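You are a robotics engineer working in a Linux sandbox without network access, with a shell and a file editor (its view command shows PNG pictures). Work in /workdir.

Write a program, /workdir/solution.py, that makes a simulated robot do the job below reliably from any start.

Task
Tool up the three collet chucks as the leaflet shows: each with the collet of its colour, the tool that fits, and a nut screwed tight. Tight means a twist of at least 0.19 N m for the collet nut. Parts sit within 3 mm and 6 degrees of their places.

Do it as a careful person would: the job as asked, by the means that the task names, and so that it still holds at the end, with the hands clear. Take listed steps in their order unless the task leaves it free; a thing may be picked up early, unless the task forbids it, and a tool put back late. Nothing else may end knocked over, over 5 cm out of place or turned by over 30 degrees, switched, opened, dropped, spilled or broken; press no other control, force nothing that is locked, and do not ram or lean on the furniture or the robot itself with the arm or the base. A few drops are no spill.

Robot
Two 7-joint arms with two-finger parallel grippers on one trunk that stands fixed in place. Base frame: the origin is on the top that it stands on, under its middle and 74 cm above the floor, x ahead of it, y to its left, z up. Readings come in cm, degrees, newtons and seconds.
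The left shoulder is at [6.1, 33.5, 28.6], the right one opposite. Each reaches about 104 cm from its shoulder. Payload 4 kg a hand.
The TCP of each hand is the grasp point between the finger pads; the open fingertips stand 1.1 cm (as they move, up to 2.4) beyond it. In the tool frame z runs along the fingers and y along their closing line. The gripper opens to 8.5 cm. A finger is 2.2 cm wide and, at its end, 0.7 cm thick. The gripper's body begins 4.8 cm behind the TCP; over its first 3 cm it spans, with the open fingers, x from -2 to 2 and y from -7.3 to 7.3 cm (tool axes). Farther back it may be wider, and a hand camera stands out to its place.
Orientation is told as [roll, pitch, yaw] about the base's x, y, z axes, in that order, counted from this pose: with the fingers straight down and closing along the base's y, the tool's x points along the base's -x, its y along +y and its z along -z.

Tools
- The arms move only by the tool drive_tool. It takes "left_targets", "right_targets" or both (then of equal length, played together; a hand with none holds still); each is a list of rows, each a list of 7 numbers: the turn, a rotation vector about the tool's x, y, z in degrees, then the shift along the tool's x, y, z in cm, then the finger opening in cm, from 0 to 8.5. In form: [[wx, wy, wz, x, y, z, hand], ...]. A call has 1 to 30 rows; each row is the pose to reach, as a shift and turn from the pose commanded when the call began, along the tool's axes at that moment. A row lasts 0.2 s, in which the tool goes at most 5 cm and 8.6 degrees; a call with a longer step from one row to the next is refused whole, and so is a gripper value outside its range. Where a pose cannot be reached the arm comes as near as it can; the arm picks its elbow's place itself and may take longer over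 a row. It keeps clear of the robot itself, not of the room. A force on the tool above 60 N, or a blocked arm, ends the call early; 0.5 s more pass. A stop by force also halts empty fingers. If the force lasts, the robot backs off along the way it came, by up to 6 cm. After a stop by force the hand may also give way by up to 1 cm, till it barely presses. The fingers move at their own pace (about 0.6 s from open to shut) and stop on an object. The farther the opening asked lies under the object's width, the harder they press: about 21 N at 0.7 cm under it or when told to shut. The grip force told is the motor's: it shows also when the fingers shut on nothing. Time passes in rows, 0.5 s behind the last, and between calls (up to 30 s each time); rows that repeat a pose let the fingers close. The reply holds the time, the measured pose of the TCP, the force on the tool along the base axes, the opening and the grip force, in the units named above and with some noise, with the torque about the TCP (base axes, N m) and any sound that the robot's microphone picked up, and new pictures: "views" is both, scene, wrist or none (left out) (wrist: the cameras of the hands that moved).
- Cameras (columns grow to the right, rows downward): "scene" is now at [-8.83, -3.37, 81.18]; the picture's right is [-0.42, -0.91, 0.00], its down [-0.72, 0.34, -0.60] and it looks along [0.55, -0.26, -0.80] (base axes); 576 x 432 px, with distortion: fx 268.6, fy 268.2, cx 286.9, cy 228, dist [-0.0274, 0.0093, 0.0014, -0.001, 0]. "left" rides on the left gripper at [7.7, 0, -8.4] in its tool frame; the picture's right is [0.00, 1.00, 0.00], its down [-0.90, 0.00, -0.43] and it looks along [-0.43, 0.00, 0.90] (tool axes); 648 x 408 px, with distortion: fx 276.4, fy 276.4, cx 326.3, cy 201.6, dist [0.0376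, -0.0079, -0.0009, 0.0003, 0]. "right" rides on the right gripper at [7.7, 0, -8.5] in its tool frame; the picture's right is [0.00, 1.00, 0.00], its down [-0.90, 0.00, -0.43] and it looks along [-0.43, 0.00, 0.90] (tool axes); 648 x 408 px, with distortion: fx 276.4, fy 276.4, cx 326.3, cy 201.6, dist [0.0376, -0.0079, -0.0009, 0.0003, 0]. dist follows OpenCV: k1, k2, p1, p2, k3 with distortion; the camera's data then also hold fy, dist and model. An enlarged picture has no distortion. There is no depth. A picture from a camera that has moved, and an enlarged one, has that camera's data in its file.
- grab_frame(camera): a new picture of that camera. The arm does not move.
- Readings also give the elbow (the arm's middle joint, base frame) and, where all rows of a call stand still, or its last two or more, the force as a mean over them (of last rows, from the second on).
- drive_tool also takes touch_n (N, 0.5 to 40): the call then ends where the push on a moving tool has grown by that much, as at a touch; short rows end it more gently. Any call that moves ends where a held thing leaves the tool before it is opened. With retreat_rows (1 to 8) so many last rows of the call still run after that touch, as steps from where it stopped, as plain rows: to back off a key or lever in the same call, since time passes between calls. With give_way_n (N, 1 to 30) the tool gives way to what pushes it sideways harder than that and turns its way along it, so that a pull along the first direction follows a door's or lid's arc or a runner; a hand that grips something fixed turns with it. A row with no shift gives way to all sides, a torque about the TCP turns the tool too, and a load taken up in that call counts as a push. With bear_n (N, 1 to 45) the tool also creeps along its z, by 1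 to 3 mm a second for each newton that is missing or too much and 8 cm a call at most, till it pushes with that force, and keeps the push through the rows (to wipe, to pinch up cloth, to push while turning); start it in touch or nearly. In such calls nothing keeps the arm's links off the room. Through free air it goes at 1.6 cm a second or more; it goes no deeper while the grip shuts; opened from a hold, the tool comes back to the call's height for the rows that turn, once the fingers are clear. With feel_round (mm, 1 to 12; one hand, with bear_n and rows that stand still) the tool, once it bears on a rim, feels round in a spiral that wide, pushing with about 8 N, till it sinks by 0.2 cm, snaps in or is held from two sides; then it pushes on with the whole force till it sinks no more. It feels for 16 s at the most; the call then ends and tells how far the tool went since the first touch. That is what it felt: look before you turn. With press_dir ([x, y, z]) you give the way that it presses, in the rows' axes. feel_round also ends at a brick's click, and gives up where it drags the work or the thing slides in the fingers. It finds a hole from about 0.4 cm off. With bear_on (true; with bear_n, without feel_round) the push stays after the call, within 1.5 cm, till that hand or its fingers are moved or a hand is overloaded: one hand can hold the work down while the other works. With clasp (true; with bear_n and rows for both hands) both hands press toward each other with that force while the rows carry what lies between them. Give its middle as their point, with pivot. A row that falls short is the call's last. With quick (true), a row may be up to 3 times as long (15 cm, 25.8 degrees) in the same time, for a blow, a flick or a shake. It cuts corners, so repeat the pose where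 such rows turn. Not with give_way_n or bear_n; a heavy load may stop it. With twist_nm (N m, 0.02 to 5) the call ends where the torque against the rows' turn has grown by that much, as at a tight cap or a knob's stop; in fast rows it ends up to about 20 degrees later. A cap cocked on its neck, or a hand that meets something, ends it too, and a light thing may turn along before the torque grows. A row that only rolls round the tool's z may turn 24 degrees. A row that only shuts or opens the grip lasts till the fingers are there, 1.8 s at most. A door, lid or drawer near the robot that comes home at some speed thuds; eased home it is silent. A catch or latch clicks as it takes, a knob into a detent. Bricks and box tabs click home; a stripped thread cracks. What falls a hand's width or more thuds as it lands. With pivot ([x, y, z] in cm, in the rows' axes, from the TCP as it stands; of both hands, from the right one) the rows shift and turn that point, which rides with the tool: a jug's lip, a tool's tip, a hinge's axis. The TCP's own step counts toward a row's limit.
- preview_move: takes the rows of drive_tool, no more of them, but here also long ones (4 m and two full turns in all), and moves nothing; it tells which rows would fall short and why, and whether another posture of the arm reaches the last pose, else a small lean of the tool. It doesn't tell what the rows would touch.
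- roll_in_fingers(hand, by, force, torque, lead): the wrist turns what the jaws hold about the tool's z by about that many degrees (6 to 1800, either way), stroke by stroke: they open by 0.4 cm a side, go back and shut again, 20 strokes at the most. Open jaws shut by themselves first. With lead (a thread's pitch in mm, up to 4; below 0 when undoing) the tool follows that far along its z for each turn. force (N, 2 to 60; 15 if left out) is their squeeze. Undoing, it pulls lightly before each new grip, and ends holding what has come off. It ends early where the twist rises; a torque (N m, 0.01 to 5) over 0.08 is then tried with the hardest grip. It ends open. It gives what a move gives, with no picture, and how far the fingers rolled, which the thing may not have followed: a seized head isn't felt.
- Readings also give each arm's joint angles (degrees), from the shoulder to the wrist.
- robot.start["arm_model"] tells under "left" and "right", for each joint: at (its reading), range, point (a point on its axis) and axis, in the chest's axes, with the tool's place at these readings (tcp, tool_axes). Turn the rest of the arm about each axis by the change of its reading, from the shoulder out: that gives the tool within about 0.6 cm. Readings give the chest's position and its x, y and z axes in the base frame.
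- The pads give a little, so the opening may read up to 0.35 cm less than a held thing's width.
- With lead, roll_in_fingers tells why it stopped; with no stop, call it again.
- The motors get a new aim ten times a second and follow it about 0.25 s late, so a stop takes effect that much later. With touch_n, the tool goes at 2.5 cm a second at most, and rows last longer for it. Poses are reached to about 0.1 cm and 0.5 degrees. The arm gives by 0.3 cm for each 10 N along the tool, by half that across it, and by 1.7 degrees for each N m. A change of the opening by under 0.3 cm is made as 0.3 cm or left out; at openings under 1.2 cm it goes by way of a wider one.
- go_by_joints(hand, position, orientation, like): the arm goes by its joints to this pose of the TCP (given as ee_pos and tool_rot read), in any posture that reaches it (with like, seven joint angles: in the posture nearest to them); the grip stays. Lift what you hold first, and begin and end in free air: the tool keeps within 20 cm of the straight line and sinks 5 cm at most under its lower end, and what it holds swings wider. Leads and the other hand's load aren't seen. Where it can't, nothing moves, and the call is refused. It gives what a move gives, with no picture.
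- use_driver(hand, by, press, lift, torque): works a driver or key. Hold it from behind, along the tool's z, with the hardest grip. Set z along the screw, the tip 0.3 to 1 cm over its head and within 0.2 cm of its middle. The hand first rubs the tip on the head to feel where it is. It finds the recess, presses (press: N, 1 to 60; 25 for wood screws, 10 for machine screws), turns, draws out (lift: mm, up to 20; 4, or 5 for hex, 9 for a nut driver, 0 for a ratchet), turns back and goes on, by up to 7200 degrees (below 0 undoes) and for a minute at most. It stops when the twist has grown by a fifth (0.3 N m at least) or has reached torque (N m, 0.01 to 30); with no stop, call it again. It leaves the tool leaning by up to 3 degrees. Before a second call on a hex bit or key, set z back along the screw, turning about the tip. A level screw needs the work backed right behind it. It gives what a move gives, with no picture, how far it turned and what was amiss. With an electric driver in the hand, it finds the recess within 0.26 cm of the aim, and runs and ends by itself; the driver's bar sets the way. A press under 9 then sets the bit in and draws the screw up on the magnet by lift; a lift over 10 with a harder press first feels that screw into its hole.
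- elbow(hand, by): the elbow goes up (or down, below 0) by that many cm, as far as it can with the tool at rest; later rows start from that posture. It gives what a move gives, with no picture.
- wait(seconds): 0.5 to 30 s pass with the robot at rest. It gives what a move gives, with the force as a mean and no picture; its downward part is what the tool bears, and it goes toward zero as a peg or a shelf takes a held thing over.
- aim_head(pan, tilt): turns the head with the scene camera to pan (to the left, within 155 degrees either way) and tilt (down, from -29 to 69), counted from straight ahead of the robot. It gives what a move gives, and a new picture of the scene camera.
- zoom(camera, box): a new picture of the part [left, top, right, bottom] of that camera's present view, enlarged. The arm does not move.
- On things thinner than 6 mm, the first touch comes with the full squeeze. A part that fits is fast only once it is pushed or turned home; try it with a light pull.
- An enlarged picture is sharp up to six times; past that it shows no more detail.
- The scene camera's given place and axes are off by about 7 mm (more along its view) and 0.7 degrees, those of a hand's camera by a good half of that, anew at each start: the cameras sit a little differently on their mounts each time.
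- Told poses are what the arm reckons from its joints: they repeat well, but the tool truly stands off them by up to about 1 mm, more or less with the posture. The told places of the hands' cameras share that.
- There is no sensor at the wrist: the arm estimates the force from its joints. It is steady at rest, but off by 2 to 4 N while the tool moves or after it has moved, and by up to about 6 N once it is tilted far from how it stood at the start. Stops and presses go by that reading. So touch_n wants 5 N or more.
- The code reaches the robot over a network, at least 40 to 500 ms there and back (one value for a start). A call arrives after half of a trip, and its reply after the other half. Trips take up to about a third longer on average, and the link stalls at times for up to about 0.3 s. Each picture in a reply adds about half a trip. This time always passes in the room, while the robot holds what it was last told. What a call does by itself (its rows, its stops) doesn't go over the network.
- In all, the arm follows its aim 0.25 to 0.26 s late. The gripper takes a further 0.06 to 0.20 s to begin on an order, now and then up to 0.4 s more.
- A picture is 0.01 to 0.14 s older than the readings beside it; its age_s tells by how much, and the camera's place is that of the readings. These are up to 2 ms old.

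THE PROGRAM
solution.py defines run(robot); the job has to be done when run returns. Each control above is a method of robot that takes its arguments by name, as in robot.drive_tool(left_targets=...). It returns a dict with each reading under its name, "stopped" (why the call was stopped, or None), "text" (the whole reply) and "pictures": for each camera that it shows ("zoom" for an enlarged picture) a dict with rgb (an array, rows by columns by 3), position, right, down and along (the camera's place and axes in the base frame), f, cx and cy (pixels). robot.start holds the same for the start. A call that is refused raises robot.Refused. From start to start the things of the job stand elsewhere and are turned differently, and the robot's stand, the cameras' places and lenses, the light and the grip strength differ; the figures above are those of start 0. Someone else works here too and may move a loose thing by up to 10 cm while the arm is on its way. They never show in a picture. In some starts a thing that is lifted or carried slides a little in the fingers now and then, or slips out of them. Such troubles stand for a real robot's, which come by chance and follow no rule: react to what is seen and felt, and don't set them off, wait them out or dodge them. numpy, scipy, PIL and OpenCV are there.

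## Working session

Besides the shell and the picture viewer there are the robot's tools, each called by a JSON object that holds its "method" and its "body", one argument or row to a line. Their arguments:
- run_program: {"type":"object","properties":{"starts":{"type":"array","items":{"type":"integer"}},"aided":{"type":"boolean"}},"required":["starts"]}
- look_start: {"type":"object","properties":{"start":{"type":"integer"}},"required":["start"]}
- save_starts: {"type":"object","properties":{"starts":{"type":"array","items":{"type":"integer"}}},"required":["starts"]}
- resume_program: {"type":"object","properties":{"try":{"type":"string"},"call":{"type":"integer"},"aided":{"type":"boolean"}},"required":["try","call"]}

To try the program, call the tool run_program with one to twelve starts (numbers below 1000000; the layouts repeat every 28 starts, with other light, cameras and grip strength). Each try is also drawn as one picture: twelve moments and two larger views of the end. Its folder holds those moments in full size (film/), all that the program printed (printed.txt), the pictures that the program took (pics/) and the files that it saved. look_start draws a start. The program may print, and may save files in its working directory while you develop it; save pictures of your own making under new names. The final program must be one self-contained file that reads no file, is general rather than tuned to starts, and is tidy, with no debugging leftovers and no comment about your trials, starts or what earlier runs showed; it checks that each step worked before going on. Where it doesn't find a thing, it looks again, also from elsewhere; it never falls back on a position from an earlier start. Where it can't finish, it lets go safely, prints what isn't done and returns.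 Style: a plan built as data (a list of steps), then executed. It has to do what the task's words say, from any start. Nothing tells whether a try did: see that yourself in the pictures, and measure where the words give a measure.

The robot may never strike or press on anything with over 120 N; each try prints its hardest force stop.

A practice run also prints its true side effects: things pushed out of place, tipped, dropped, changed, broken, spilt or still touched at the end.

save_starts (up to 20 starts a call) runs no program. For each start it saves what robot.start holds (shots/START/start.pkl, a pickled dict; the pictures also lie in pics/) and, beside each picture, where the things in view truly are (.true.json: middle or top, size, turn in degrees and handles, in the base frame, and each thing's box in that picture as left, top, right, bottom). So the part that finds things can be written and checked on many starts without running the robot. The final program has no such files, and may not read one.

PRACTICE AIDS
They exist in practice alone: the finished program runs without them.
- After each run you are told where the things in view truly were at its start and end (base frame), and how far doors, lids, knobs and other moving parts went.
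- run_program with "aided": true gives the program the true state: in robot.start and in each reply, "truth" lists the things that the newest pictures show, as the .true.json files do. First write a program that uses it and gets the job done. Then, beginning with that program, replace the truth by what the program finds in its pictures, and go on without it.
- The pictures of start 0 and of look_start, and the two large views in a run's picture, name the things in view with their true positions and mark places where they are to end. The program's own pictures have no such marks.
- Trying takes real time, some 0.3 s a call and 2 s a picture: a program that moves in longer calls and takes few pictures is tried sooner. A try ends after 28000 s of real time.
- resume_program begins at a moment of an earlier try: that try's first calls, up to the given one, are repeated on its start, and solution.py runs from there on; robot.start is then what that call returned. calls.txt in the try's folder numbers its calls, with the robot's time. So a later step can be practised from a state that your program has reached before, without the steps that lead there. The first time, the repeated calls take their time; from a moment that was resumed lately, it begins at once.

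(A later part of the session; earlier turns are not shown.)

```bash
cd /workdir && cat src/30_world*
```

```text
# ------------------------------------------------------------------------ what is on the bench

@dataclass(eq=False)
class Part:
    kind: Kind
    pose: Pose

    @property
    def points(self):
        return self.pose.to_world(rings(*self.kind.profile, count=12))

    @property
    def middle(self):
        return self.pose.to_world([0, 0, self.kind.length / 2])

    @property
    def mark(self):
        return self.pose.to_world([0, 0, self.kind.mark_height])

    @property
    def lies(self):
        return abs(self.pose.axis[2]) < 0.95


Guess = namedtuple("Guess", "sure part")


@dataclass(eq=False)
class Chuck:
    colour: str
    place: np.ndarray
    parts: list = field(default_factory=list)

    @property
    def top(self):
        return max([RIM_HEIGHT] + [part.points[:, 2].max() for part in self.parts])

    def at(self, z):
        return np.append(self.place[:2], z)


def within(pose, size, places, margin=0.0):
    return np.all(np.abs(pose.to_local(places)[..., :2]) <= size[:2] / 2 + margin, -1)


class World:
    """The bench and the things on it, as last seen."""

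    def __init__(self):
        self.bench = self.bench_size = self.block = self.stand = self.leaflet = None
        self.chucks, self.loose = [], []
        self.doubt = 3.0  # how far what the head camera tells may be off

    def map_fixtures(self, view):
        """Find the bench, the block, the tool stand and the leaflet in a picture of the whole bench."""
        xs, ys = np.arange(-30, 130, 1.5), np.arange(-90, 90, 1.5)
        places = grid(xs, ys, [0])
        pixels = view.project(places)
        green = ((view.sample("is bench", pixels) > 0.5) & view.shows(pixels)).reshape(len(xs), -1)
        green = ndimage.binary_opening(green, np.ones((3, 3)))
        labels = ndimage.label(green)[0]
        top = (green & (np.bincount(labels.ravel())[labels] > 150)).ravel()
        if not top.any():
            raise Trouble("the bench is not in view")
        middle, size, angle = cv2.minAreaRect(places[top, :2].astype(np.float32))
        self.bench, self.bench_size = upright(*middle, 0, angle * DEG), np.array(size)
        places = places[within(self.bench, self.bench_size, places, -2) & ndimage.binary_dilation(~green, iterations=2).ravel()]

        def matched(name, template, facing=None):
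            score, pose = match_template(view, template, places, facing)
            if score < 0.55:
                raise Trouble(f"the {name} is not in view")
            return pose

        def refined(pose, points):
            return fit(view, [Outline(points, "plain")], pose, [1, 1, 0, 0, 0, 0.05], Solids([BENCH_TOP]), 1.5)[0]

        block = matched("block", BLOCK_TEMPLATE)
        self.stand = refined(matched("tool stand", STAND_TEMPLATE), box_corners(STAND_SIZE))
        self.leaflet = refined(matched("leaflet", LEAFLET_TEMPLATE, block.place), LEAFLET_SHAPE)
        return block

    def place_block(self, block):
        self.block = block
        for chuck, place in zip(self.chucks, block.to_world(CHUCK_ROW)):
            chuck.place = place

    def wall(self):
        """A wall is taken to rise from that edge of the bench to which the leaflet turns its back."""
        sides = [(sign * self.bench.rot[:, i], self.bench_size[i] / 2) for i in (0, 1) for sign in (1, -1)]
        outward, half = max(sides, key=lambda side: side[0] @ self.leaflet.rot[:, 1] - side[1] / 100)
        return np.array([[*-outward, outward @ self.bench.place + half + 1.5 - self.doubt]])

    def hulls(self, without=(), cautious=False):
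        """The hulls of all things but the ones named; cautious ones allow for the head camera's error."""
        doubt = self.doubt if cautious else 0.0
        things = [("bench", BENCH_TOP), ("wall", self.wall()),
                  ("leaflet", hull(self.leaflet.to_world(LEAFLET_SHAPE), doubt)),
                  ("stand", hull(self.stand.to_world(box_corners(STAND_SIZE)))),
                  ("block", hull(self.block.to_world(box_corners(BLOCK_SIZE))))]
        things += [(chuck, hull(chuck.place + rings(*profile, count=12)))
                   for chuck in self.chucks for profile in (FLANGE_PROFILE, NOSE_PROFILE)]
        things += [(part, hull(part.points)) for part in self.loose + sum((c.parts for c in self.chucks), [])]
        return [planes for thing, planes in things if thing not in without]

    def surface(self, places):
        """The height of the top on which a thing at these places would rest."""
        return np.select([within(self.block, BLOCK_SIZE, places), within(self.stand, STAND_SIZE, places)],
                         [BLOCK_SIZE[2], STAND_SIZE[2]], 0.0)

    def cells(self, step, margin=0.0):
        """Places all over the bench, in rows."""
        x, y = (np.arange(-half, half, step) for half in self.bench_size / 2 + margin)
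        places = self.bench.to_world(grid(x, y, [0]))
        places[:, 2] = self.surface(places)
        return places.reshape(len(x), len(y), 3)


BENCH_TOP = np.array([[0.0, 0, 1, 0]])


def patches(view, kind, world, solids):
    """The middles of the patches of a kind's colour, at the height where it has that when it stands."""
    step = 0.3
    places = world.cells(step, margin=3)
    places[..., 2] = np.maximum(places[..., 2] + 1, kind.mark_height)
    pixels = view.project(places)
    marked = view.shows(pixels) & (view.pixels_per_cm(places) > 5) & (view.sample("is " + kind.mark, pixels) > 0.5)
    marked[marked] = ~solids.hide(view.pose.place, places[marked])
    labels = ndimage.label(marked, np.ones((3, 3)))[0]
    found = [places[box][labels[box] == number] for number, box in enumerate(ndimage.find_objects(labels), 1)]
    return [patch.mean(0) for patch in found if 0.3 < len(patch) * step ** 2 / kind.radius ** 2 < 25]


def resting_poses(view, kind, spot, world, fallen):
    """The ways in which a part may stand, or may have fallen, if its mark is seen at that spot."""
    attitudes = [(yaw, kind.lying) for yaw in np.arange(0, 360, 20) * DEG] + [(0, np.pi)] * kind.stands
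    for yaw, lean in attitudes if fallen else [(0, 0)]:
        rot = turn_about(UP, yaw) @ turn_about(LEFT, lean)
        mark = kind.mark_height * rot[:, 2]
        for floor in (0, STAND_HOLE_FLOOR, STAND_SIZE[2], BLOCK_SIZE[2]):
            foot_height = floor - np.min(rings(*kind.profile, count=4) @ rot[2])
            pose = Pose(view.at_height(spot, foot_height + mark[2]) - mark, rot)
            surface = world.surface(Part(kind, pose).middle)
            in_hole = (floor, surface) == (STAND_HOLE_FLOOR, STAND_SIZE[2]) and kind is not NUT and not fallen
            if in_hole or floor == surface and (fallen or kind.stands):
                yield pose


def judged(view, kind, pose, found, solids):
    """How sure it is that a fitted part is there, by its edges and by its colour, which ends at them."""
    part = Part(kind, pose)
    _, pixels, normals = trace(view, kind.outlines[0], pose, solids)
    scale = normals * view.pixels_per_cm(part.middle)
    inside, outside = (view.sample("is " + kind.mark, pixels + depth * scale) for depth in (-0.2, 0.35))
    colour = np.sum(inside - outside) / max(len(pixels), 25)
    return Guess(min(found[0], 0.2 + 2 * colour) * (0.7 + 0.3 * ramp(max(found[1:]), 0.1, 0.8)), part)


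def surest(guesses):
    return max(guesses, key=lambda guess: guess.sure, default=Guess(0.0, None))


def best_scored(slides, count):
    return [pose for score, pose in sorted(slides, key=lambda slid: -slid[0])[:count] if score > 0.3]


def settle(view, kind, pose, solids, reach):
    """Fit a resting part that is within reach of that pose; one that lies may be propped up on something."""
    pose = slide(view, kind.outlines, pose, level_shifts(reach), solids)[1]
    spread = [1, 1, 0.1, 0.06, 0.06, 0.2] if Part(kind, pose).lies else [1, 1, 0, 0, 0, 0]
    return judged(view, kind, *fit(view, kind.outlines, pose, spread, solids), solids)


def recognise(view, kind, spot, world, solids, fallen):
    """The best guess at a part of this kind that stands, or has fallen, at that spot."""
    slides = [slide(view, kind.outlines, pose, level_shifts(kind.radius, 0.2), solids)
              for pose in resting_poses(view, kind, spot, world, fallen)]
    guesses = [settle(view, kind, pose, solids, 0.25) for pose in best_scored(slides, 4)]
    return surest(Guess(sure - 0.015 * rank, part) for rank, (sure, part) in enumerate(guesses)
                  if solids.distances(part.mark).min() > 0.45 * kind.radius)


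def sitting(view, kind, place, solids):
    """The best guess at a part of this kind that sits, at whatever height, on the upright axis through place."""
    slides = [slide(view, kind.outlines, upright(*place[:2], kind.rest + high), np.outer([-0.1, 0, 0.1], UP), solids)
              for high in np.arange(-0.6, 2.5, 0.3)]
    return surest(judged(view, kind, *fit(view, kind.outlines, pose, [0.03, 0.03, 1, 0.01, 0.01, 0], solids), solids)
                  for pose in best_scored(slides, 1))


def in_fingers(view, part, hand, solids):
    """The best guess at a held part, which may have slid or swung between the fingers since it was at that pose."""
    kind, pose = part.kind, part.pose
    closing, grip = hand.rot[:, 1], np.array([0, 0, kind.grip_height])
    shifts = np.outer([-0.1, 0, 0.1], hand.rot[:, 0])
    slides = []
    for swing, drop in product(np.arange(-15, 16, 5) * DEG, np.arange(-0.4, 1.7, 0.2)):
        rot = turn_about(closing, swing) @ pose.rot
        slid = Pose(pose.to_world(grip) - drop * UP - rot @ grip, rot)
        score, slid = slide(view, kind.outlines, slid, shifts, solids)
        slides.append((score - 0.3 * abs(swing), slid))
    guesses = []
    for start, bonus in zip([pose] + best_scored(slides, 1), (0.06, 0)):
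        fitted, found = fit(view, kind.outlines, start, [0.08, 0.1, 0.04, 0.01, 0.01, 0], solids, axes=hand.rot)
        guesses.append(Guess(np.mean(sorted(found)[-2:]) + bonus, Part(kind, fitted)))
    return surest(guesses)
```

```bash
cd /workdir && cat src/40_arm*
```

```text
# -------------------------------------------------------------------------------- the robot

def fingertip(opening):
    """How far the fingertips stand beyond the TCP."""
    return np.sqrt(5.7 ** 2 - (opening / 2 - 0.55) ** 2) - 3.26


def finger_spheres(opening):
    """Spheres (x, y, z, radius) in the tool frame that fill a finger: its pad and its links."""
    tip, y = fingertip(opening), opening / 2
    pad = [(x, y + 0.35, tip - 0.33, 0.35) for x in (-0.8, 0, 0.8)]
    pad += [(x, y + 0.75, tip - back, 0.78) for back in (1.3, 2.4, 3.5) for x in (-0.4, 0.4)]
    links = [(x, y + 2.2, tip - 4.7, 1.0) for x in (-0.5, 0.5)]
    links += [(0, y + 1, tip - 5.2, 1.6), (0, y / 2 + 3.2, -5.2, 2.0), (0, 1.5, -6.9, 2.3), (0, 5.2, -8.3, 2.3)]
    return [np.array(group) * [1, side, 1, 1] for side in (1, -1) for group in (pad, links)]


WRIST_SPHERES = np.array([(0, 0, -11, 4.8), (8.3, 0, -9.7, 3.1), (-3.9, 0, -10.2, 3.1), (5, 2.3, -15.2, 4),
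                          (5, -2.3, -15.2, 4), (0, 0, -16, 5.5), (0, 0, -21, 6), (0, 0, -26, 7.5)])
LINK_RADIUS = 7.5
LINK_SHARES = np.array([(1 - s, s, 0) for s in (0.4, 0.6, 0.8, 1)] + [(0, 1 - s, s) for s in (0.25, 0.5, 0.75, 1)])
MAST = [rings((5.1, 0), (5.1, 4.8), (3.6, 8.5), count=12), grid([-12, 7.6], [-2.7, 2.7], [8.2, 10.9]),
        np.vstack([rings((2.2, 10), count=8), rings((2.4, 70), count=8) - 12 * AHEAD])]
HEAD = rings((7, 74), (11, 83), (7, 93), count=8) - 11 * AHEAD
PARK = np.array([0, 0, 38, 0, 114]) * DEG


def placed(spheres, pose):
    return np.c_[pose.to_world(spheres[:, :3]), spheres[:, 3]]


def hand_spheres(opening, held=None):
    spheres = finger_spheres(opening) + [WRIST_SPHERES]
    if held:
        ring = rings(*((r - 0.3, np.clip(z, 0.3, held.kind.length - 0.3)) for r, z in held.kind.profile), count=6)
        spheres.append(np.c_[held.pose.to_world(ring), np.full(len(ring), 0.3)])
    return np.vstack(spheres)


def euler_zyz(rot, flipped):
    angles = np.stack([np.arctan2(rot[..., 1, 2], rot[..., 0, 2]) + flipped * np.pi,
                       np.arccos(np.clip(rot[..., 2, 2], -1, 1)) * (1 - 2 * flipped),
                       np.arctan2(rot[..., 2, 1], -rot[..., 2, 0]) + flipped * np.pi], -1)
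    return (angles + np.pi) % (2 * np.pi) - np.pi


class Chain:
    """An arm's kinematics, for many postures at once."""

    def __init__(self, start, side):
        model = start["arm_model"][side]
        link = Pose(np.array(start["chest position"], float), np.array(start["chest axes"], float).T)
        points, axes = [], []
        for angle, point, axis in zip(np.radians(model["at"]), np.array(model["point"]), unit(np.array(model["axis"]))):
            points.append(link.to_world(point))
            axes.append(link.rot @ axis)
            back = turn_about(axis, -angle)
            link = link.then(Pose(point - back @ point, back))
        self.points, self.axes = np.array(points), np.array(axes)
        self.tool = link.then(Pose(np.array(model["tcp"]), Rotation.from_matrix(np.transpose(model["tool_axes"])).as_matrix()))
        self.shoulder = self.points[1]
        self.low, self.high = np.radians(model["range"]).T

    def forward(self, postures):
        """The tool's poses and the joints' points and axes."""
        link, points, axes = Pose(np.zeros(postures.shape[:-1] + (3,))), [], []
        for point, axis, angle in zip(self.points, self.axes, np.moveaxis(postures, -1, 0)):
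            rot = turn_about(axis, angle)
            link = link.then(Pose(point - rot @ point, rot))
            points.append(link.place + link.rot @ point)
            axes.append(link.rot @ axis)
        return link.then(self.tool), np.stack(points, -2), np.stack(axes, -2)

    def follow(self, postures, goal, steps=5):
        """The nearest postures at which the tool is at the goal, and whether they are good."""
        for _ in range(steps):
            tool, points, axes = self.forward(postures)
            error = np.concatenate([goal.place - tool.place, 30 * turn_vector(goal.rot @ inverse(tool.rot))], -1)
            rates = np.concatenate([np.cross(axes, tool.place[..., None, :] - points), 30 * axes], -1)
            step = apply(rates, np.linalg.solve(inverse(rates) @ rates + np.eye(6), error[..., None])[..., 0])
            postures = postures + step / np.maximum(1, np.abs(step).max(-1, keepdims=True) / 0.4)
        return postures, (norm(error) < 0.1) & (self.slack(postures) > 4 * DEG)

    def slack(self, postures):
        return np.minimum(postures - self.low, self.high - postures).min(-1)

    def postures_for(self, goal, swivel, shoulder_flipped, wrist_flipped):
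        """Postures of a like arm without sideways offsets, with the elbow swung aside by swivel."""
        upper, fore, hand = norm(np.diff([*self.points[[1, 3, 5]], self.tool.place], axis=0))
        reach = goal.place - hand * goal.axis - self.shoulder
        span, along = norm(reach), unit(reach)
        bend = np.arccos(np.clip((span ** 2 - upper ** 2 - fore ** 2) / (2 * upper * fore), -1, 1))
        rise = np.arccos(np.clip((upper ** 2 + span ** 2 - fore ** 2) / (2 * upper * span), -1, 1))[..., None]
        out = apply(turn(along * swivel), unit(UP - along[..., 2:] * along))
        x, z = along * np.sin(rise) - out * np.cos(rise), along * np.cos(rise) + out * np.sin(rise)
        upper_arm = np.stack([x, np.cross(z, x), z], -1)
        wrist = inverse(upper_arm @ turn_about(LEFT, bend)) @ goal.rot @ self.tool.rot.T
        angles = [euler_zyz(upper_arm, shoulder_flipped), bend[..., None], euler_zyz(wrist, wrist_flipped)]
        return np.concatenate(angles, -1) * np.sign(self.axes[:, 1] + self.axes[:, 2])

    def link_gaps(self, postures, spheres, solids):
        """The gaps between the arm's links and each solid, and last that between the hand and the arm."""
        tool, joints, _ = self.forward(postures)
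        joints = joints[:, [1, 3, 5]]
        links = solids.distances(LINK_SHARES @ joints).min(1) - LINK_RADIUS
        column = self.shoulder * [[1, 1, share] for share in (0.1, 0.4, 0.7, 1)]
        inner = np.concatenate([LINK_SHARES[:3] @ joints, np.broadcast_to(column, (len(joints), 4, 3))], 1)
        centres = tool.place[:, None] + spheres[:, :3] @ inverse(tool.rot)
        own = norm(centres[:, :, None] - inner[:, None]).min(2) - spheres[:, 3] - 6.0
        return np.c_[links, own.min(1)]

    def gaps(self, postures, spheres, solids):
        hand = hand_gaps(self.forward(postures)[0], spheres, solids)
        return np.minimum(self.link_gaps(postures, spheres, solids), np.c_[hand, np.full(len(hand), np.inf)])


def hand_gaps(tools, spheres, solids):
    """For each pose of the tool, the gap between the hand and each solid."""
    centres = tools.place[:, None] + spheres[:, :3] @ inverse(tools.rot)
    return np.min(solids.distances(centres) - spheres[:, 3:], 1)


class Rig:
    """The robot with its latest readings, its cameras and its arms."""

    def __init__(self, robot):
        self.robot, self.reading = robot, robot.start
        self.arms = [Arm(self, "right"), Arm(self, "left")]
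        self.wide = dict(robot.start["pictures"])
        self.mounts = {arm.side: arm.pose.undone().then(told_pose(self.wide[arm.side])) for arm in self.arms}
        self.mast, self.head = [], []
        self.mount_errors = {name: np.zeros(6) for name in ("scene", "right", "left")}

    def call(self, control, **arguments):
        try:
            reply = getattr(self.robot, control)(**arguments)
        except self.robot.Refused as refusal:
            raise Trouble(f"{control} was refused: {refusal}") from refusal
        if "left_ee_pos" in reply:
            self.reading = reply
        return reply

    def aim_head(self, pan, tilt):
        self.wide["scene"] = self.call("aim_head", pan=pan, tilt=tilt)["pictures"]["scene"]
        *self.mast, self.head = [hull(upright(0, 0, 0, pan * DEG).to_world(piece)) for piece in MAST + [HEAD]]
        return View(self.wide["scene"], self.mount_errors["scene"])

    def camera(self, name, hand=None):
        """A camera as it is now, or as it would be with its hand at that pose."""
        if name == "scene":
            told = told_pose(self.wide[name])
        else:
            told = (hand or next(arm.pose for arm in self.arms if arm.side == name)).then(self.mounts[name])
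        return Camera(self.wide[name], told, self.mount_errors[name])

    def look(self, name):
        return View(self.call("grab_frame", camera=name)["pictures"][name], self.mount_errors[name])

    def zoom(self, name, points, margin):
        """An enlarged picture that shows these points and margin cm around them."""
        camera = self.camera(name)
        pixels = camera.project(points)
        half = np.max((np.ptp(pixels, axis=0) / 2 + margin * camera.pixels_per_cm(points.mean(0))) / camera.size)
        half = np.clip(half, 1 / 12, 1 / 2) * camera.size
        middle = np.clip((pixels.min(0) + pixels.max(0)) / 2, half, camera.size - half)
        return self.enlarge(name, [*(middle - half), *(middle + half)])

    def enlarge(self, name, box):
        picture = self.call("zoom", camera=name, box=[int(round(edge)) for edge in box])["pictures"]["zoom"]
        return View(picture, self.mount_errors[name])


class Arm:
    def __init__(self, rig, side):
        self.rig, self.side = rig, side
        self.chain = Chain(rig.reading, side)
        self.opening = 8.5
        self.held = None  # a Part, with its pose in the tool frame
        self.parked = False
        # At home the upper arm is upright and the hand is high, at the bearing that it has at the start.
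        self.home = np.array([heading(self.pose.place - self.chain.shoulder) * self.chain.axes[0, 2], *PARK, self.posture[6]])

    def read(self, name):
        return np.array(self.rig.reading[f"{self.side}_{name}"], float)

    @property
    def pose(self):
        return Pose(self.read("ee_pos"), Rotation.from_euler("xyz", self.read("tool_rot") * DEG).as_matrix() @ FINGERS_DOWN)

    @property
    def posture(self):
        return self.read("joint angles") * DEG

    @property
    def width(self):
        return float(np.clip(self.read("gripper_width"), 0, 8.5))

    @property
    def spheres(self):
        return hand_spheres(self.width, self.held)

    @property
    def load(self):
        """The held part where it is now."""
        return Part(self.held.kind, self.pose.then(self.held.pose))

    def finger_hulls(self, tool):
        return [hull_of_spheres(placed(group, tool)) for group in finger_spheres(self.width)]

    def hulls(self, posture):
        tool, joints, _ = self.chain.forward(posture)
        links = np.c_[[self.chain.shoulder * [1, 1, 0], *joints[[1, 3, 5]]], [4.8, 4.8, 6, 6]]
        return ([hull_of_spheres(links[i:i + 2]) for i in range(3)]
                + [hull_of_spheres(placed(WRIST_SPHERES, tool))] + self.finger_hulls(tool))

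    def drive(self, rows, **options):
        return self.rig.call("drive_tool", **{f"{self.side}_targets": np.asarray(rows, float).tolist()}, **options)

    def fingers(self, opening):
        self.opening = opening
        self.drive([[0] * 6 + [opening]])

    def rows_to(self, goal, step):
        change = self.pose.undone().then(goal)
        whole = np.concatenate([turn_vector(change.rot) / DEG, change.place])
        count = int(np.clip(1.5 * max(norm(whole[:3]) / 4, norm(whole[3:]) / step), 2, 28))
        share = np.append(np.arange(1, count + 1) / count, [1, 1])
        return np.c_[np.outer(share ** 2 * (3 - 2 * share), whole), np.full(count + 2, self.opening)]

    def glide(self, goal, touch=None, step=1.2):
        """Go straight to a near pose, by at most step cm a row; tells whether nothing stopped the hand."""
        self.parked = False
        stopped = self.drive(self.rows_to(goal, step), **({"touch_n": touch} if touch else {}))["stopped"]
        self.check_grip()
        return not stopped

    def rise(self, height):
        return self.glide(self.pose.shifted(height * UP), step=0.8)

    def feel_down(self, force, width_mm):
        """Bear straight down and feel round for a hole."""
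        down = -self.pose.rot[2]
        self.drive([[0] * 6 + [self.opening]] * 3, bear_n=force, feel_round=width_mm, press_dir=down.tolist())
        self.check_grip()

    def swing(self, posture, halvings=2):
        """Go by the joints to a posture, in stretches that keep near a straight line."""
        self.parked = False
        start, goal = self.posture, self.chain.forward(posture)[0]
        places = self.chain.forward(np.linspace(start, posture, 11))[0].place
        if (norm(places - np.linspace(places[0], places[-1], 11)).max() < 12
                and places[:, 2].min() > places[[0, -1], 2].min() - 2.5):
            angles = Rotation.from_matrix(goal.rot @ FINGERS_DOWN).as_euler("xyz", degrees=True)
            try:
                reply = self.rig.call("go_by_joints", hand=self.side, position=goal.place.tolist(),
                                      orientation=angles.tolist(), like=(posture / DEG).tolist())
            except Trouble:
                halvings -= 1
                if halvings < 0:
                    raise
            else:
                if reply["stopped"] or norm(self.pose.place - goal.place) > 2:
                    self.check_grip()
                    raise Trouble(f"the {self.side} arm was stopped on its way: {reply['stopped']}")
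                return
        self.swing((start + posture) / 2, halvings)
        self.swing(posture, halvings)

    def check_grip(self):
        if self.held and self.width < 0.25:
            kind, self.held = self.held.kind, None
            raise Slipped(f"the {kind.name} slipped out of the fingers")


# --------------------------------------------------------------------------------- planning

# A station is a pose at which the hand works, with the posture in which the arm waits above it.
Station = namedtuple("Station", "cost arm goal posture")

TOUCH_GAP = 0.12
TRAVEL_GAP = 3.0


def nearness(gaps):
    """A cost for coming near solids, which is endless where the gap is too small."""
    return np.where(gaps < TOUCH_GAP, np.inf, np.maximum(1 / (np.maximum(gaps, 0) + 0.6) - 0.15, 0)).sum(-1)


def descent_gaps(goals, rise, spheres, solids):
    heights = np.linspace(0, rise, int(rise / 1.5) + 1)
    return np.min([hand_gaps(goals.shifted(height * UP), spheres, solids) for height in heights], 0)


def stations(arm, goals, costs, rise, spheres, solids):
    """The best ways to come straight down by rise onto one of the goals, cheapest first."""
    chain = arm.chain
    hovers = goals.shifted(rise * UP)
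    options = list(product(np.array([0, -20, 20, -40, 40, -65, 65]) * DEG, (0, 1), (0, 1)))
    postures = np.array([chain.postures_for(hovers, *option) for option in options])
    strain = (np.array([abs(swivel) + 0.5 * wrist_flipped for swivel, _, wrist_flipped in options])[:, None]
              + 0.25 * np.abs(postures[..., :3:2]).sum(-1) + 0.12 * np.abs(postures - arm.posture).sum(-1)
              + 2 * ramp(chain.slack(postures), 25 * DEG, 0))
    strain[chain.slack(postures) < 2 * DEG] = np.inf
    index = np.flatnonzero(np.isfinite(strain.min(0) + costs))
    if not len(index):
        return []
    total = np.full(len(goals.place), np.inf)
    total[index] = costs[index] + nearness(descent_gaps(goals[index], rise, spheres, solids))
    total = total + strain
    option, index = np.unravel_index(np.argsort(total, None)[:min(150, np.isfinite(total).sum())], total.shape)
    if not len(index):
        return []
    above, good_above = chain.follow(postures[option, index], hovers[index])
    below, good_below = chain.follow(above, goals[index])
    gaps = np.minimum(chain.link_gaps(above, spheres, solids), chain.link_gaps(below, spheres, solids))
    total = np.where(good_above & good_below, total[option, index] + 3 * nearness(gaps), np.inf)
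    return [Station(total[i], arm, goals[index[i]], above[i]) for i in np.argsort(total)[:6] if np.isfinite(total[i])]


def route(arm, goal, solids):
    """Postures between which straight lines in joint space lead clear of everything to the goal."""
    chain, start, spheres = arm.chain, arm.posture, arm.spheres
    least = np.minimum(chain.gaps(np.array([start, goal]), spheres, solids).min(0) - 0.3, TRAVEL_GAP)
    least = np.where(least > 0, np.maximum(0.8 * least, least - 0.5), least)

    def clear(a, b):
        count = int(np.abs(b - a) @ [80, 90, 60, 60, 35, 35, 12] / 3) + 3
        way = np.linspace(a, b, count)
        return all(np.all(chain.gaps(part, spheres, solids) >= least) for part in (way[count // 12::count // 6 + 1], way))

    def lifted(posture):
        tool = chain.forward(posture)[0]
        inward = unit((chain.shoulder - tool.place) * [1, 1, 0])
        shifts = np.array([up * UP + back * inward for up, back in ((5, 0), (11, 0), (8, 8), (20, 4), (30, 12))])
        postures, good = chain.follow(np.tile(posture, (len(shifts), 1)), Pose(tool.place + shifts, tool.rot), 8)
        return list(postures[good])

    random = np.random.default_rng(0)
    nodes = [start, goal] + lifted(start) + lifted(goal)
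    nodes += [np.array([end[0], *PARK, end[6]]) for end in (start, goal, (start + goal) / 2)]
    for _ in range(4):
        postures = np.array(nodes)
        postures = postures[np.all(chain.gaps(postures, spheres, solids) >= least, 1) & (chain.slack(postures) > 0)]
        lengths = np.abs(postures[:, None] - postures) @ [1, 1, 1, 1, 0.5, 0.5, 0.3] + 0.3
        checked = set()
        for _ in range(120):
            before = dijkstra(lengths, indices=0, return_predecessors=True)[1]
            if before[1] < 0:
                break
            path = [1]
            while path[0]:
                path.insert(0, before[path[0]])
            blocked = next((edge for edge in zip(path, path[1:])
                            if edge not in checked and not clear(*postures[list(edge)])), None)
            if blocked is None:
                return postures[path[1:]]
            checked.update(zip(path[:path.index(blocked[0])], path[1:]))
            lengths[blocked] = lengths[blocked[::-1]] = np.inf
        nodes += list(postures[random.integers(len(postures), size=25)] + random.normal(0, 0.35, (25, 7)))
    raise Trouble(f"no clear way for the {arm.side} arm")
```

```bash
cd /workdir && sed -n 1,300p src/50_job.py
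```

```text
# ---------------------------------------------------------------------------------- the job

YAWS = np.arange(0, 360, 15) * DEG
TILTS = np.array([0, -7, 7, -14, 14, -22, 22, -30, 30, -38, 38, -45, 45, -52, -58, -66, -75]) * DEG
HOVER = 7.0   # from this far above its grasp the hand looks at a part
WIDER = 1.6   # how much wider than a part the fingers open
TOUCH_N = 8.0
TIGHTEN_NM = 0.3
SURE = 0.55


def cheapest(options):
    return sorted(options, key=lambda station: station.cost)


def lowest_fingertip(tools, width):
    """The height of the lowest corner of the fingertips for each pose of the tool."""
    corners = grid([-1.1, 1.1], [-width / 2 - 0.7, width / 2 + 0.7], [fingertip(width)])
    return tools.place[..., 2] + np.min(tools.rot[..., 2, :] @ corners.T, -1)


def grasps(part, yaws, tilt, floor):
    """Poses of the hand round a part, with the fingertips above the floor, and their costs."""
    kind, rot = part.kind, hand_rotation(yaws, tilt)
    tip, grip = fingertip(kind.grip_width), part.pose.to_world([0, 0, kind.grip_height])
    tools = Pose(grip + (kind.bite - tip) * rot[..., 2], rot)
    lift = np.maximum(floor + 0.25 - lowest_fingertip(tools, kind.grip_width), 0)
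    tools = tools.shifted(lift[:, None] * UP)
    if part.lies:
        along = np.arange(-3, 3, 0.05)[:, None] * part.pose.axis
        x, _, z = tools[0].to_local(grip + along).T
        on_pad = (np.abs(x) < 1.1) & (z < tip) & (z > tip - 2.5)
        if on_pad.sum() < 12:
            return tools, lift + np.inf
        tools = tools.shifted(-along[on_pad].mean(0))
    return tools, 2 * tilt ** 2 + 3 * lift


def hand_poses(held, places, lean):
    """Poses of the hand, closing level, that bring a held part's foot to these places with its axis at that slant."""
    swing = np.arctan2(held.pose.axis[0], -held.pose.axis[2])
    rot = np.vstack([hand_rotation(YAWS, sign * lean - swing) for sign in ((1, -1) if lean else (1,))])
    rot, places = np.tile(rot, (len(places), 1, 1)), np.repeat(places, len(rot), 0)
    return Pose(places - rot @ held.pose.place, rot)


class Job:
    def __init__(self, robot):
        self.rig, self.world = Rig(robot), World()
        self.arms = self.rig.arms
        self.overview = None
        self.sightings = []  # (camera's name, its view, chuck's number, pixel)
        self.disproved = []  # parts that were not where the head's camera had shown them
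        self.last_seen = None

    def chuck(self, colour):
        return next(chuck for chuck in self.world.chucks if chuck.colour == colour)

    # ------------------------------------------------------------------------- moving about

    def obstacles(self, arm):
        """What an arm has to keep clear of. One arm works at a time; the other waits at home."""
        other = next(other for other in self.arms if other is not arm)
        return Solids(self.world.hulls(cautious=True) + self.rig.mast + [self.rig.head] + other.hulls(other.home))

    def hiders(self, camera, without=()):
        """What may stand in a camera's way."""
        robot = [arm.finger_hulls(arm.pose) if arm.side == camera else arm.hulls(arm.posture) for arm in self.arms]
        loads = [hull(arm.load.points) for arm in self.arms if arm.held]
        return Solids(self.world.hulls(without) + self.rig.mast + sum(robot, []) + loads)

    def go(self, arm, posture):
        for stop in route(arm, posture, self.obstacles(arm)):
            arm.swing(stop)

    def park(self, but=None):
        for arm in self.arms:
            if arm is not but and not arm.parked:
                self.go(arm, np.append(arm.home[:6], arm.posture[6]))
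                arm.parked = True

    def travel(self, options, opening=None):
        """Take an arm to the first of these stations that it can get to."""
        trouble = Trouble("no arm reaches there")
        for station in options[:6]:
            self.park(but=station.arm)
            if opening and abs(opening - station.arm.opening) > 0.3:
                station.arm.fingers(opening)
            try:
                self.go(station.arm, station.posture)
                return station
            except Slipped:
                raise
            except Trouble as latest:
                trouble = latest
        raise trouble

    def viewpoints(self, arm, target, distance, tilts):
        """Poses of the hand in which its camera looks straight at the target, with their costs."""
        yaw, tilt = grid(YAWS, np.array(tilts) * DEG).T
        rot, mount = hand_rotation(yaw, tilt), self.rig.mounts[arm.side]
        return Pose(target - apply(rot, mount.place + distance * mount.axis), rot), tilt ** 2

    # ------------------------------------------------------------------- getting to know the bench

    def map_bench(self):
        """Lift both arms out of the head's view and find the fixtures and the chucks' colours."""
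        for arm in self.arms:
            if not arm.parked:
                arm.swing(arm.home)
                arm.parked = True
        trouble = None
        for pan, tilt in ((0, 60), (-20, 55), (20, 55)):
            self.overview = self.rig.aim_head(pan, tilt)
            try:
                block = self.world.map_fixtures(self.overview)
                self.world.chucks = [Chuck("", place) for place in block.to_world(CHUCK_ROW)]
                self.world.place_block(block)
                view = self.rig.zoom("scene", block.to_world(CHUCK_ROW), 6)
                self.sightings.clear()
                if self.sight_chucks("scene", view, 1.5) < 2:
                    raise Trouble("the chucks are not in view")
                self.adjust()
                return self.read_bands(view)
            except Trouble as latest:
                trouble = latest
        raise trouble

    def read_bands(self, view):
        view.correct(self.rig.mount_errors["scene"])

        def band(chuck, colour):
            points = chuck.place + BAND
            near = np.argsort(norm(points - view.pose.place))[:len(points) // 3]
            return view.sample("is " + colour, view.project(points[near])).mean()

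        order = max(permutations(COLLETS), key=lambda order: sum(map(band, self.world.chucks, order)))
        if sorted(map(band, self.world.chucks, order))[1] < 0.2:
            raise Trouble("the colours of the chucks can't be told")
        for chuck, colour in zip(self.world.chucks, order):
            chuck.colour = colour

    def find_chuck(self, camera, view, chuck, reach):
        """Where a picture shows a chuck, by its flange and by the cap of a collet in it; or None."""
        solids, outlines = self.hiders(camera, without=(chuck, "block", "bench")), [FLANGE]
        if len(chuck.parts) == 1:
            cap = chuck.parts[0].kind
            outlines.append(Outline(cap.outlines[0].points + (cap.rest - FLANGE_TOP) * UP, cap.mark))
        pose = slide(view, outlines, Pose(chuck.place), level_shifts(reach, 0.2), solids)[1]
        pose = slide(view, outlines, pose, level_shifts(0.5, 0.1), solids)[1]
        pose, found = fit(view, outlines, pose, [1, 1, 0, 0, 0, 0], solids)
        return pose.place if max(found) > 0.6 else None

    def sight_chucks(self, camera, view, reach):
        places = [self.find_chuck(camera, view, chuck, reach) for chuck in self.world.chucks]
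        seen = [(camera, view, number, view.project(place)) for number, place in enumerate(places) if place is not None]
        self.sightings += seen
        return len(seen)

    def adjust(self):
        """Find the block's pose and the errors of the cameras' mounts that fit all sightings best."""
        errors, block = self.rig.mount_errors, self.world.block
        spread = np.array([[0.7, 0.7, 1.2] + [0.7 * DEG] * 3] + [[0.4, 0.4, 0.7] + [0.5 * DEG] * 3] * 2)

        def misfit(x):
            errors.update(zip(errors, x[3:].reshape(3, 6) * spread))
            self.world.place_block(block.then(upright(x[0], x[1], 0, x[2] / 10)))
            rest = [x[3:]]
            for camera, view, number, pixel in self.sightings:
                view.correct(errors[camera])
                place = self.world.chucks[number].place
                off = (view.project(place) - pixel) / view.pixels_per_cm(place) / 0.04
                rest.append(off / (1 + off @ off / 9) ** 0.25)
            return np.concatenate(rest)

        misfit(least_squares(misfit, np.append([0, 0, 0], list(errors.values()) / spread)).x)

    def calibrate(self, side):
        """Look at the chucks from several sides, to learn how the hand's camera sits on its mount."""
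        arm = next(arm for arm in self.arms if arm.side == side)
        good, closings = 0, []
        for distance in (32, 20, 20, 32, 24):
            goals, costs = self.viewpoints(arm, self.world.block.to_world(CHUCK_ROW[1]), distance, (-30, -15, 0, 10))
            for closing in closings:
                costs = costs + 8 * ramp(goals.rot[:, :, 1] @ closing, np.cos(75 * DEG), 1)
            options = stations(arm, goals, costs, 0, hand_spheres(8.5), self.obstacles(arm))
            if options and good < 4:
                closings.append(self.travel(options, 8.5).goal.rot[:, 1])
                good += self.sight_chucks(side, self.rig.look(side), self.world.doubt + 0.7) > 1
                self.adjust()
        if good < 2:
            raise Trouble(f"the {side} camera could not be calibrated")
        self.overview.correct(self.rig.mount_errors["scene"])
        self.world.map_fixtures(self.overview)
        self.world.doubt = 0.8

    # ------------------------------------------------------------------------ finding the parts

    def missing(self):
        """The kinds of which fewer parts are known than the chucks take."""
        known = self.world.loose + [part for chuck in self.world.chucks for part in chuck.parts]
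        known = [part.kind for part in known + [arm.held for arm in self.arms if arm.held]]
        return [kind for kind in KINDS if known.count(kind) < (len(self.world.chucks) if kind is NUT else 1)]

    def credible(self, camera, part):
        return camera != "scene" or not any(other.kind is part.kind and norm(other.mark - part.mark) < 2.5
                                            for other in self.disproved)

    def scan(self, camera, views):
        """Take note of the missing parts that show in these pictures; doubtful ones are enlarged first."""
        for fallen in (False, True):
            solids = self.hiders(camera)
            guesses = [recognise(view, kind, spot, self.world, solids, fallen)
                       for view, kind in product(views, self.missing())
                       for spot in patches(view, kind, self.world, solids)]
            for sure, part in sorted(guesses, key=lambda guess: -guess.sure)[:20]:
                if sure < 0.35 or part.kind not in self.missing() or not self.credible(camera, part):
                    continue
                solids = self.hiders(camera)
                if solids.hide(views[0].pose.place, part.mark) and solids.distances(part.mark).min() < 0.5:
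                    continue
                if sure < 0.85 or fallen:
                    view = self.rig.zoom(camera, part.points, 2)
                    sure, part = surest(recognise(view, part.kind, part.mark, self.world, solids, either)
                                        for either in (False, True))
                if sure > SURE and self.credible(camera, part):
                    self.world.loose.append(part)

    def inspect(self, camera, chuck, kinds):
        """The part of one of these kinds that a camera shows on the chuck's axis, or None."""
        view = self.rig.zoom(camera, np.array([chuck.at(BLOCK_SIZE[2]), chuck.at(CAP_HEIGHT + 4)]), 3)
        place = self.find_chuck(camera, view, chuck, 0.6)
        solids = self.hiders(camera, without=[part for part in chuck.parts if part.kind in kinds])
        sure, part = surest(sitting(view, kind, chuck.place if place is None else place, solids) for kind in kinds)
        return part if sure > SURE - 0.1 else None

    def in_sight(self, camera, solids, cells):
        pixels = camera.project(cells)
        return camera.shows(pixels, 8) & (camera.pixels_per_cm(cells) > 1.8) & ~solids.hide(camera.pose.place, cells)

    def survey(self):
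        """Look for the missing parts with the head's camera: on the chucks, and then all over the bench."""
        self.park()
        for chuck in self.world.chucks:
            kinds = [kind for kind in self.missing() if kind not in [part.kind for part in chuck.parts]]
            part = self.inspect("scene", chuck, kinds) if self.last_seen is not None and kinds else None
            if part and self.credible("scene", part):
                self.world.loose.append(part)
        if self.missing():
            head, cells = self.rig.camera("scene"), self.world.cells(2.5, margin=-2).reshape(-1, 3) + UP
            pixels, size = head.project(cells), head.size * 0.3
            low, high = np.maximum(pixels.min(0) - 8, 0), np.minimum(pixels.max(0) + 8, head.size)
            corners = grid(*(np.linspace(a, b - s, int(np.ceil((b - a - s) / (0.82 * s))) + 1)
                             for a, b, s in zip(low, high, size)))
            self.scan("scene", [self.rig.enlarge("scene", [*corner, *(corner + size)]) for corner in corners
                                if np.all((pixels > corner) & (pixels < corner + size), 1).any()])

    def search(self, kind):
        """Look for a part with the hands' cameras, first where it is likeliest and the head's can't see."""
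        head, solids = self.rig.camera("scene"), self.hiders("scene")
        cells = self.world.cells(2.5, margin=-2).reshape(-1, 3) + UP
        cells = cells[solids.distances(cells)[:, 1:].min(1) > 0.3]
        seen = np.all([self.in_sight(head, solids, cells + shift) for shift in rings((2, 0), count=4)], 0)
        chances = np.where(seen, 0.01, 1.0) / (1 + (norm(cells - self.world.block.place) / 35) ** 4)
        if self.last_seen is not None:
            chances += np.where(seen, 0.5, 3.0) / (1 + (norm((cells - self.last_seen)[:, :2]) / 12) ** 4)
        for _ in range(14):
            if self.loose(kind):
                return
            target = cells[np.argmax((norm(cells[:, None] - cells) < 8) @ chances * np.sqrt(chances))]
            near = norm(cells - target) < 16
            fixed = Solids(self.world.hulls() + self.rig.mast + [arm.hulls(arm.home)[0] for arm in self.arms])
            options = []
            for arm, distance in product(self.arms, (28, 40)):
                goals, costs = self.viewpoints(arm, target, distance, (-50, -25, 0, 20))
                cameras = [self.rig.camera(arm.side, goals[i]) for i in range(len(costs))]
                gain = [self.in_sight(camera, fixed, cells[near]) for camera in cameras] @ chances[near] / chances[near].sum()
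                costs = np.where(gain > 0.1, costs + 6 * (1 - gain), np.inf)
                options += stations(arm, goals, costs, 0, hand_spheres(8.5), self.obstacles(arm))
            try:
                side = self.travel(cheapest(options), 8.5).arm.side
            except Trouble:
                chances[norm(cells - target) < 9] *= 0.003
                continue
            view = self.rig.look(side)
            self.scan(side, [view])
            shown = self.in_sight(view, self.hiders(side), cells) & (view.pixels_per_cm(cells) > 6)
            chances[shown | (norm(cells - target) < 4)] *= 0.003

    def loose(self, kind):
        return [part for part in self.world.loose if part.kind is kind]

    def locate(self, kind):
        """The loose parts of a kind. If none is known they are sought, in the end with all that is known in doubt."""
        for anew in (False, True):
            if anew and not self.loose(kind):
                self.world.loose, self.disproved = [], []
            for seek in (self.survey, lambda: self.search(kind)):
                if not self.loose(kind):
                    seek()
```

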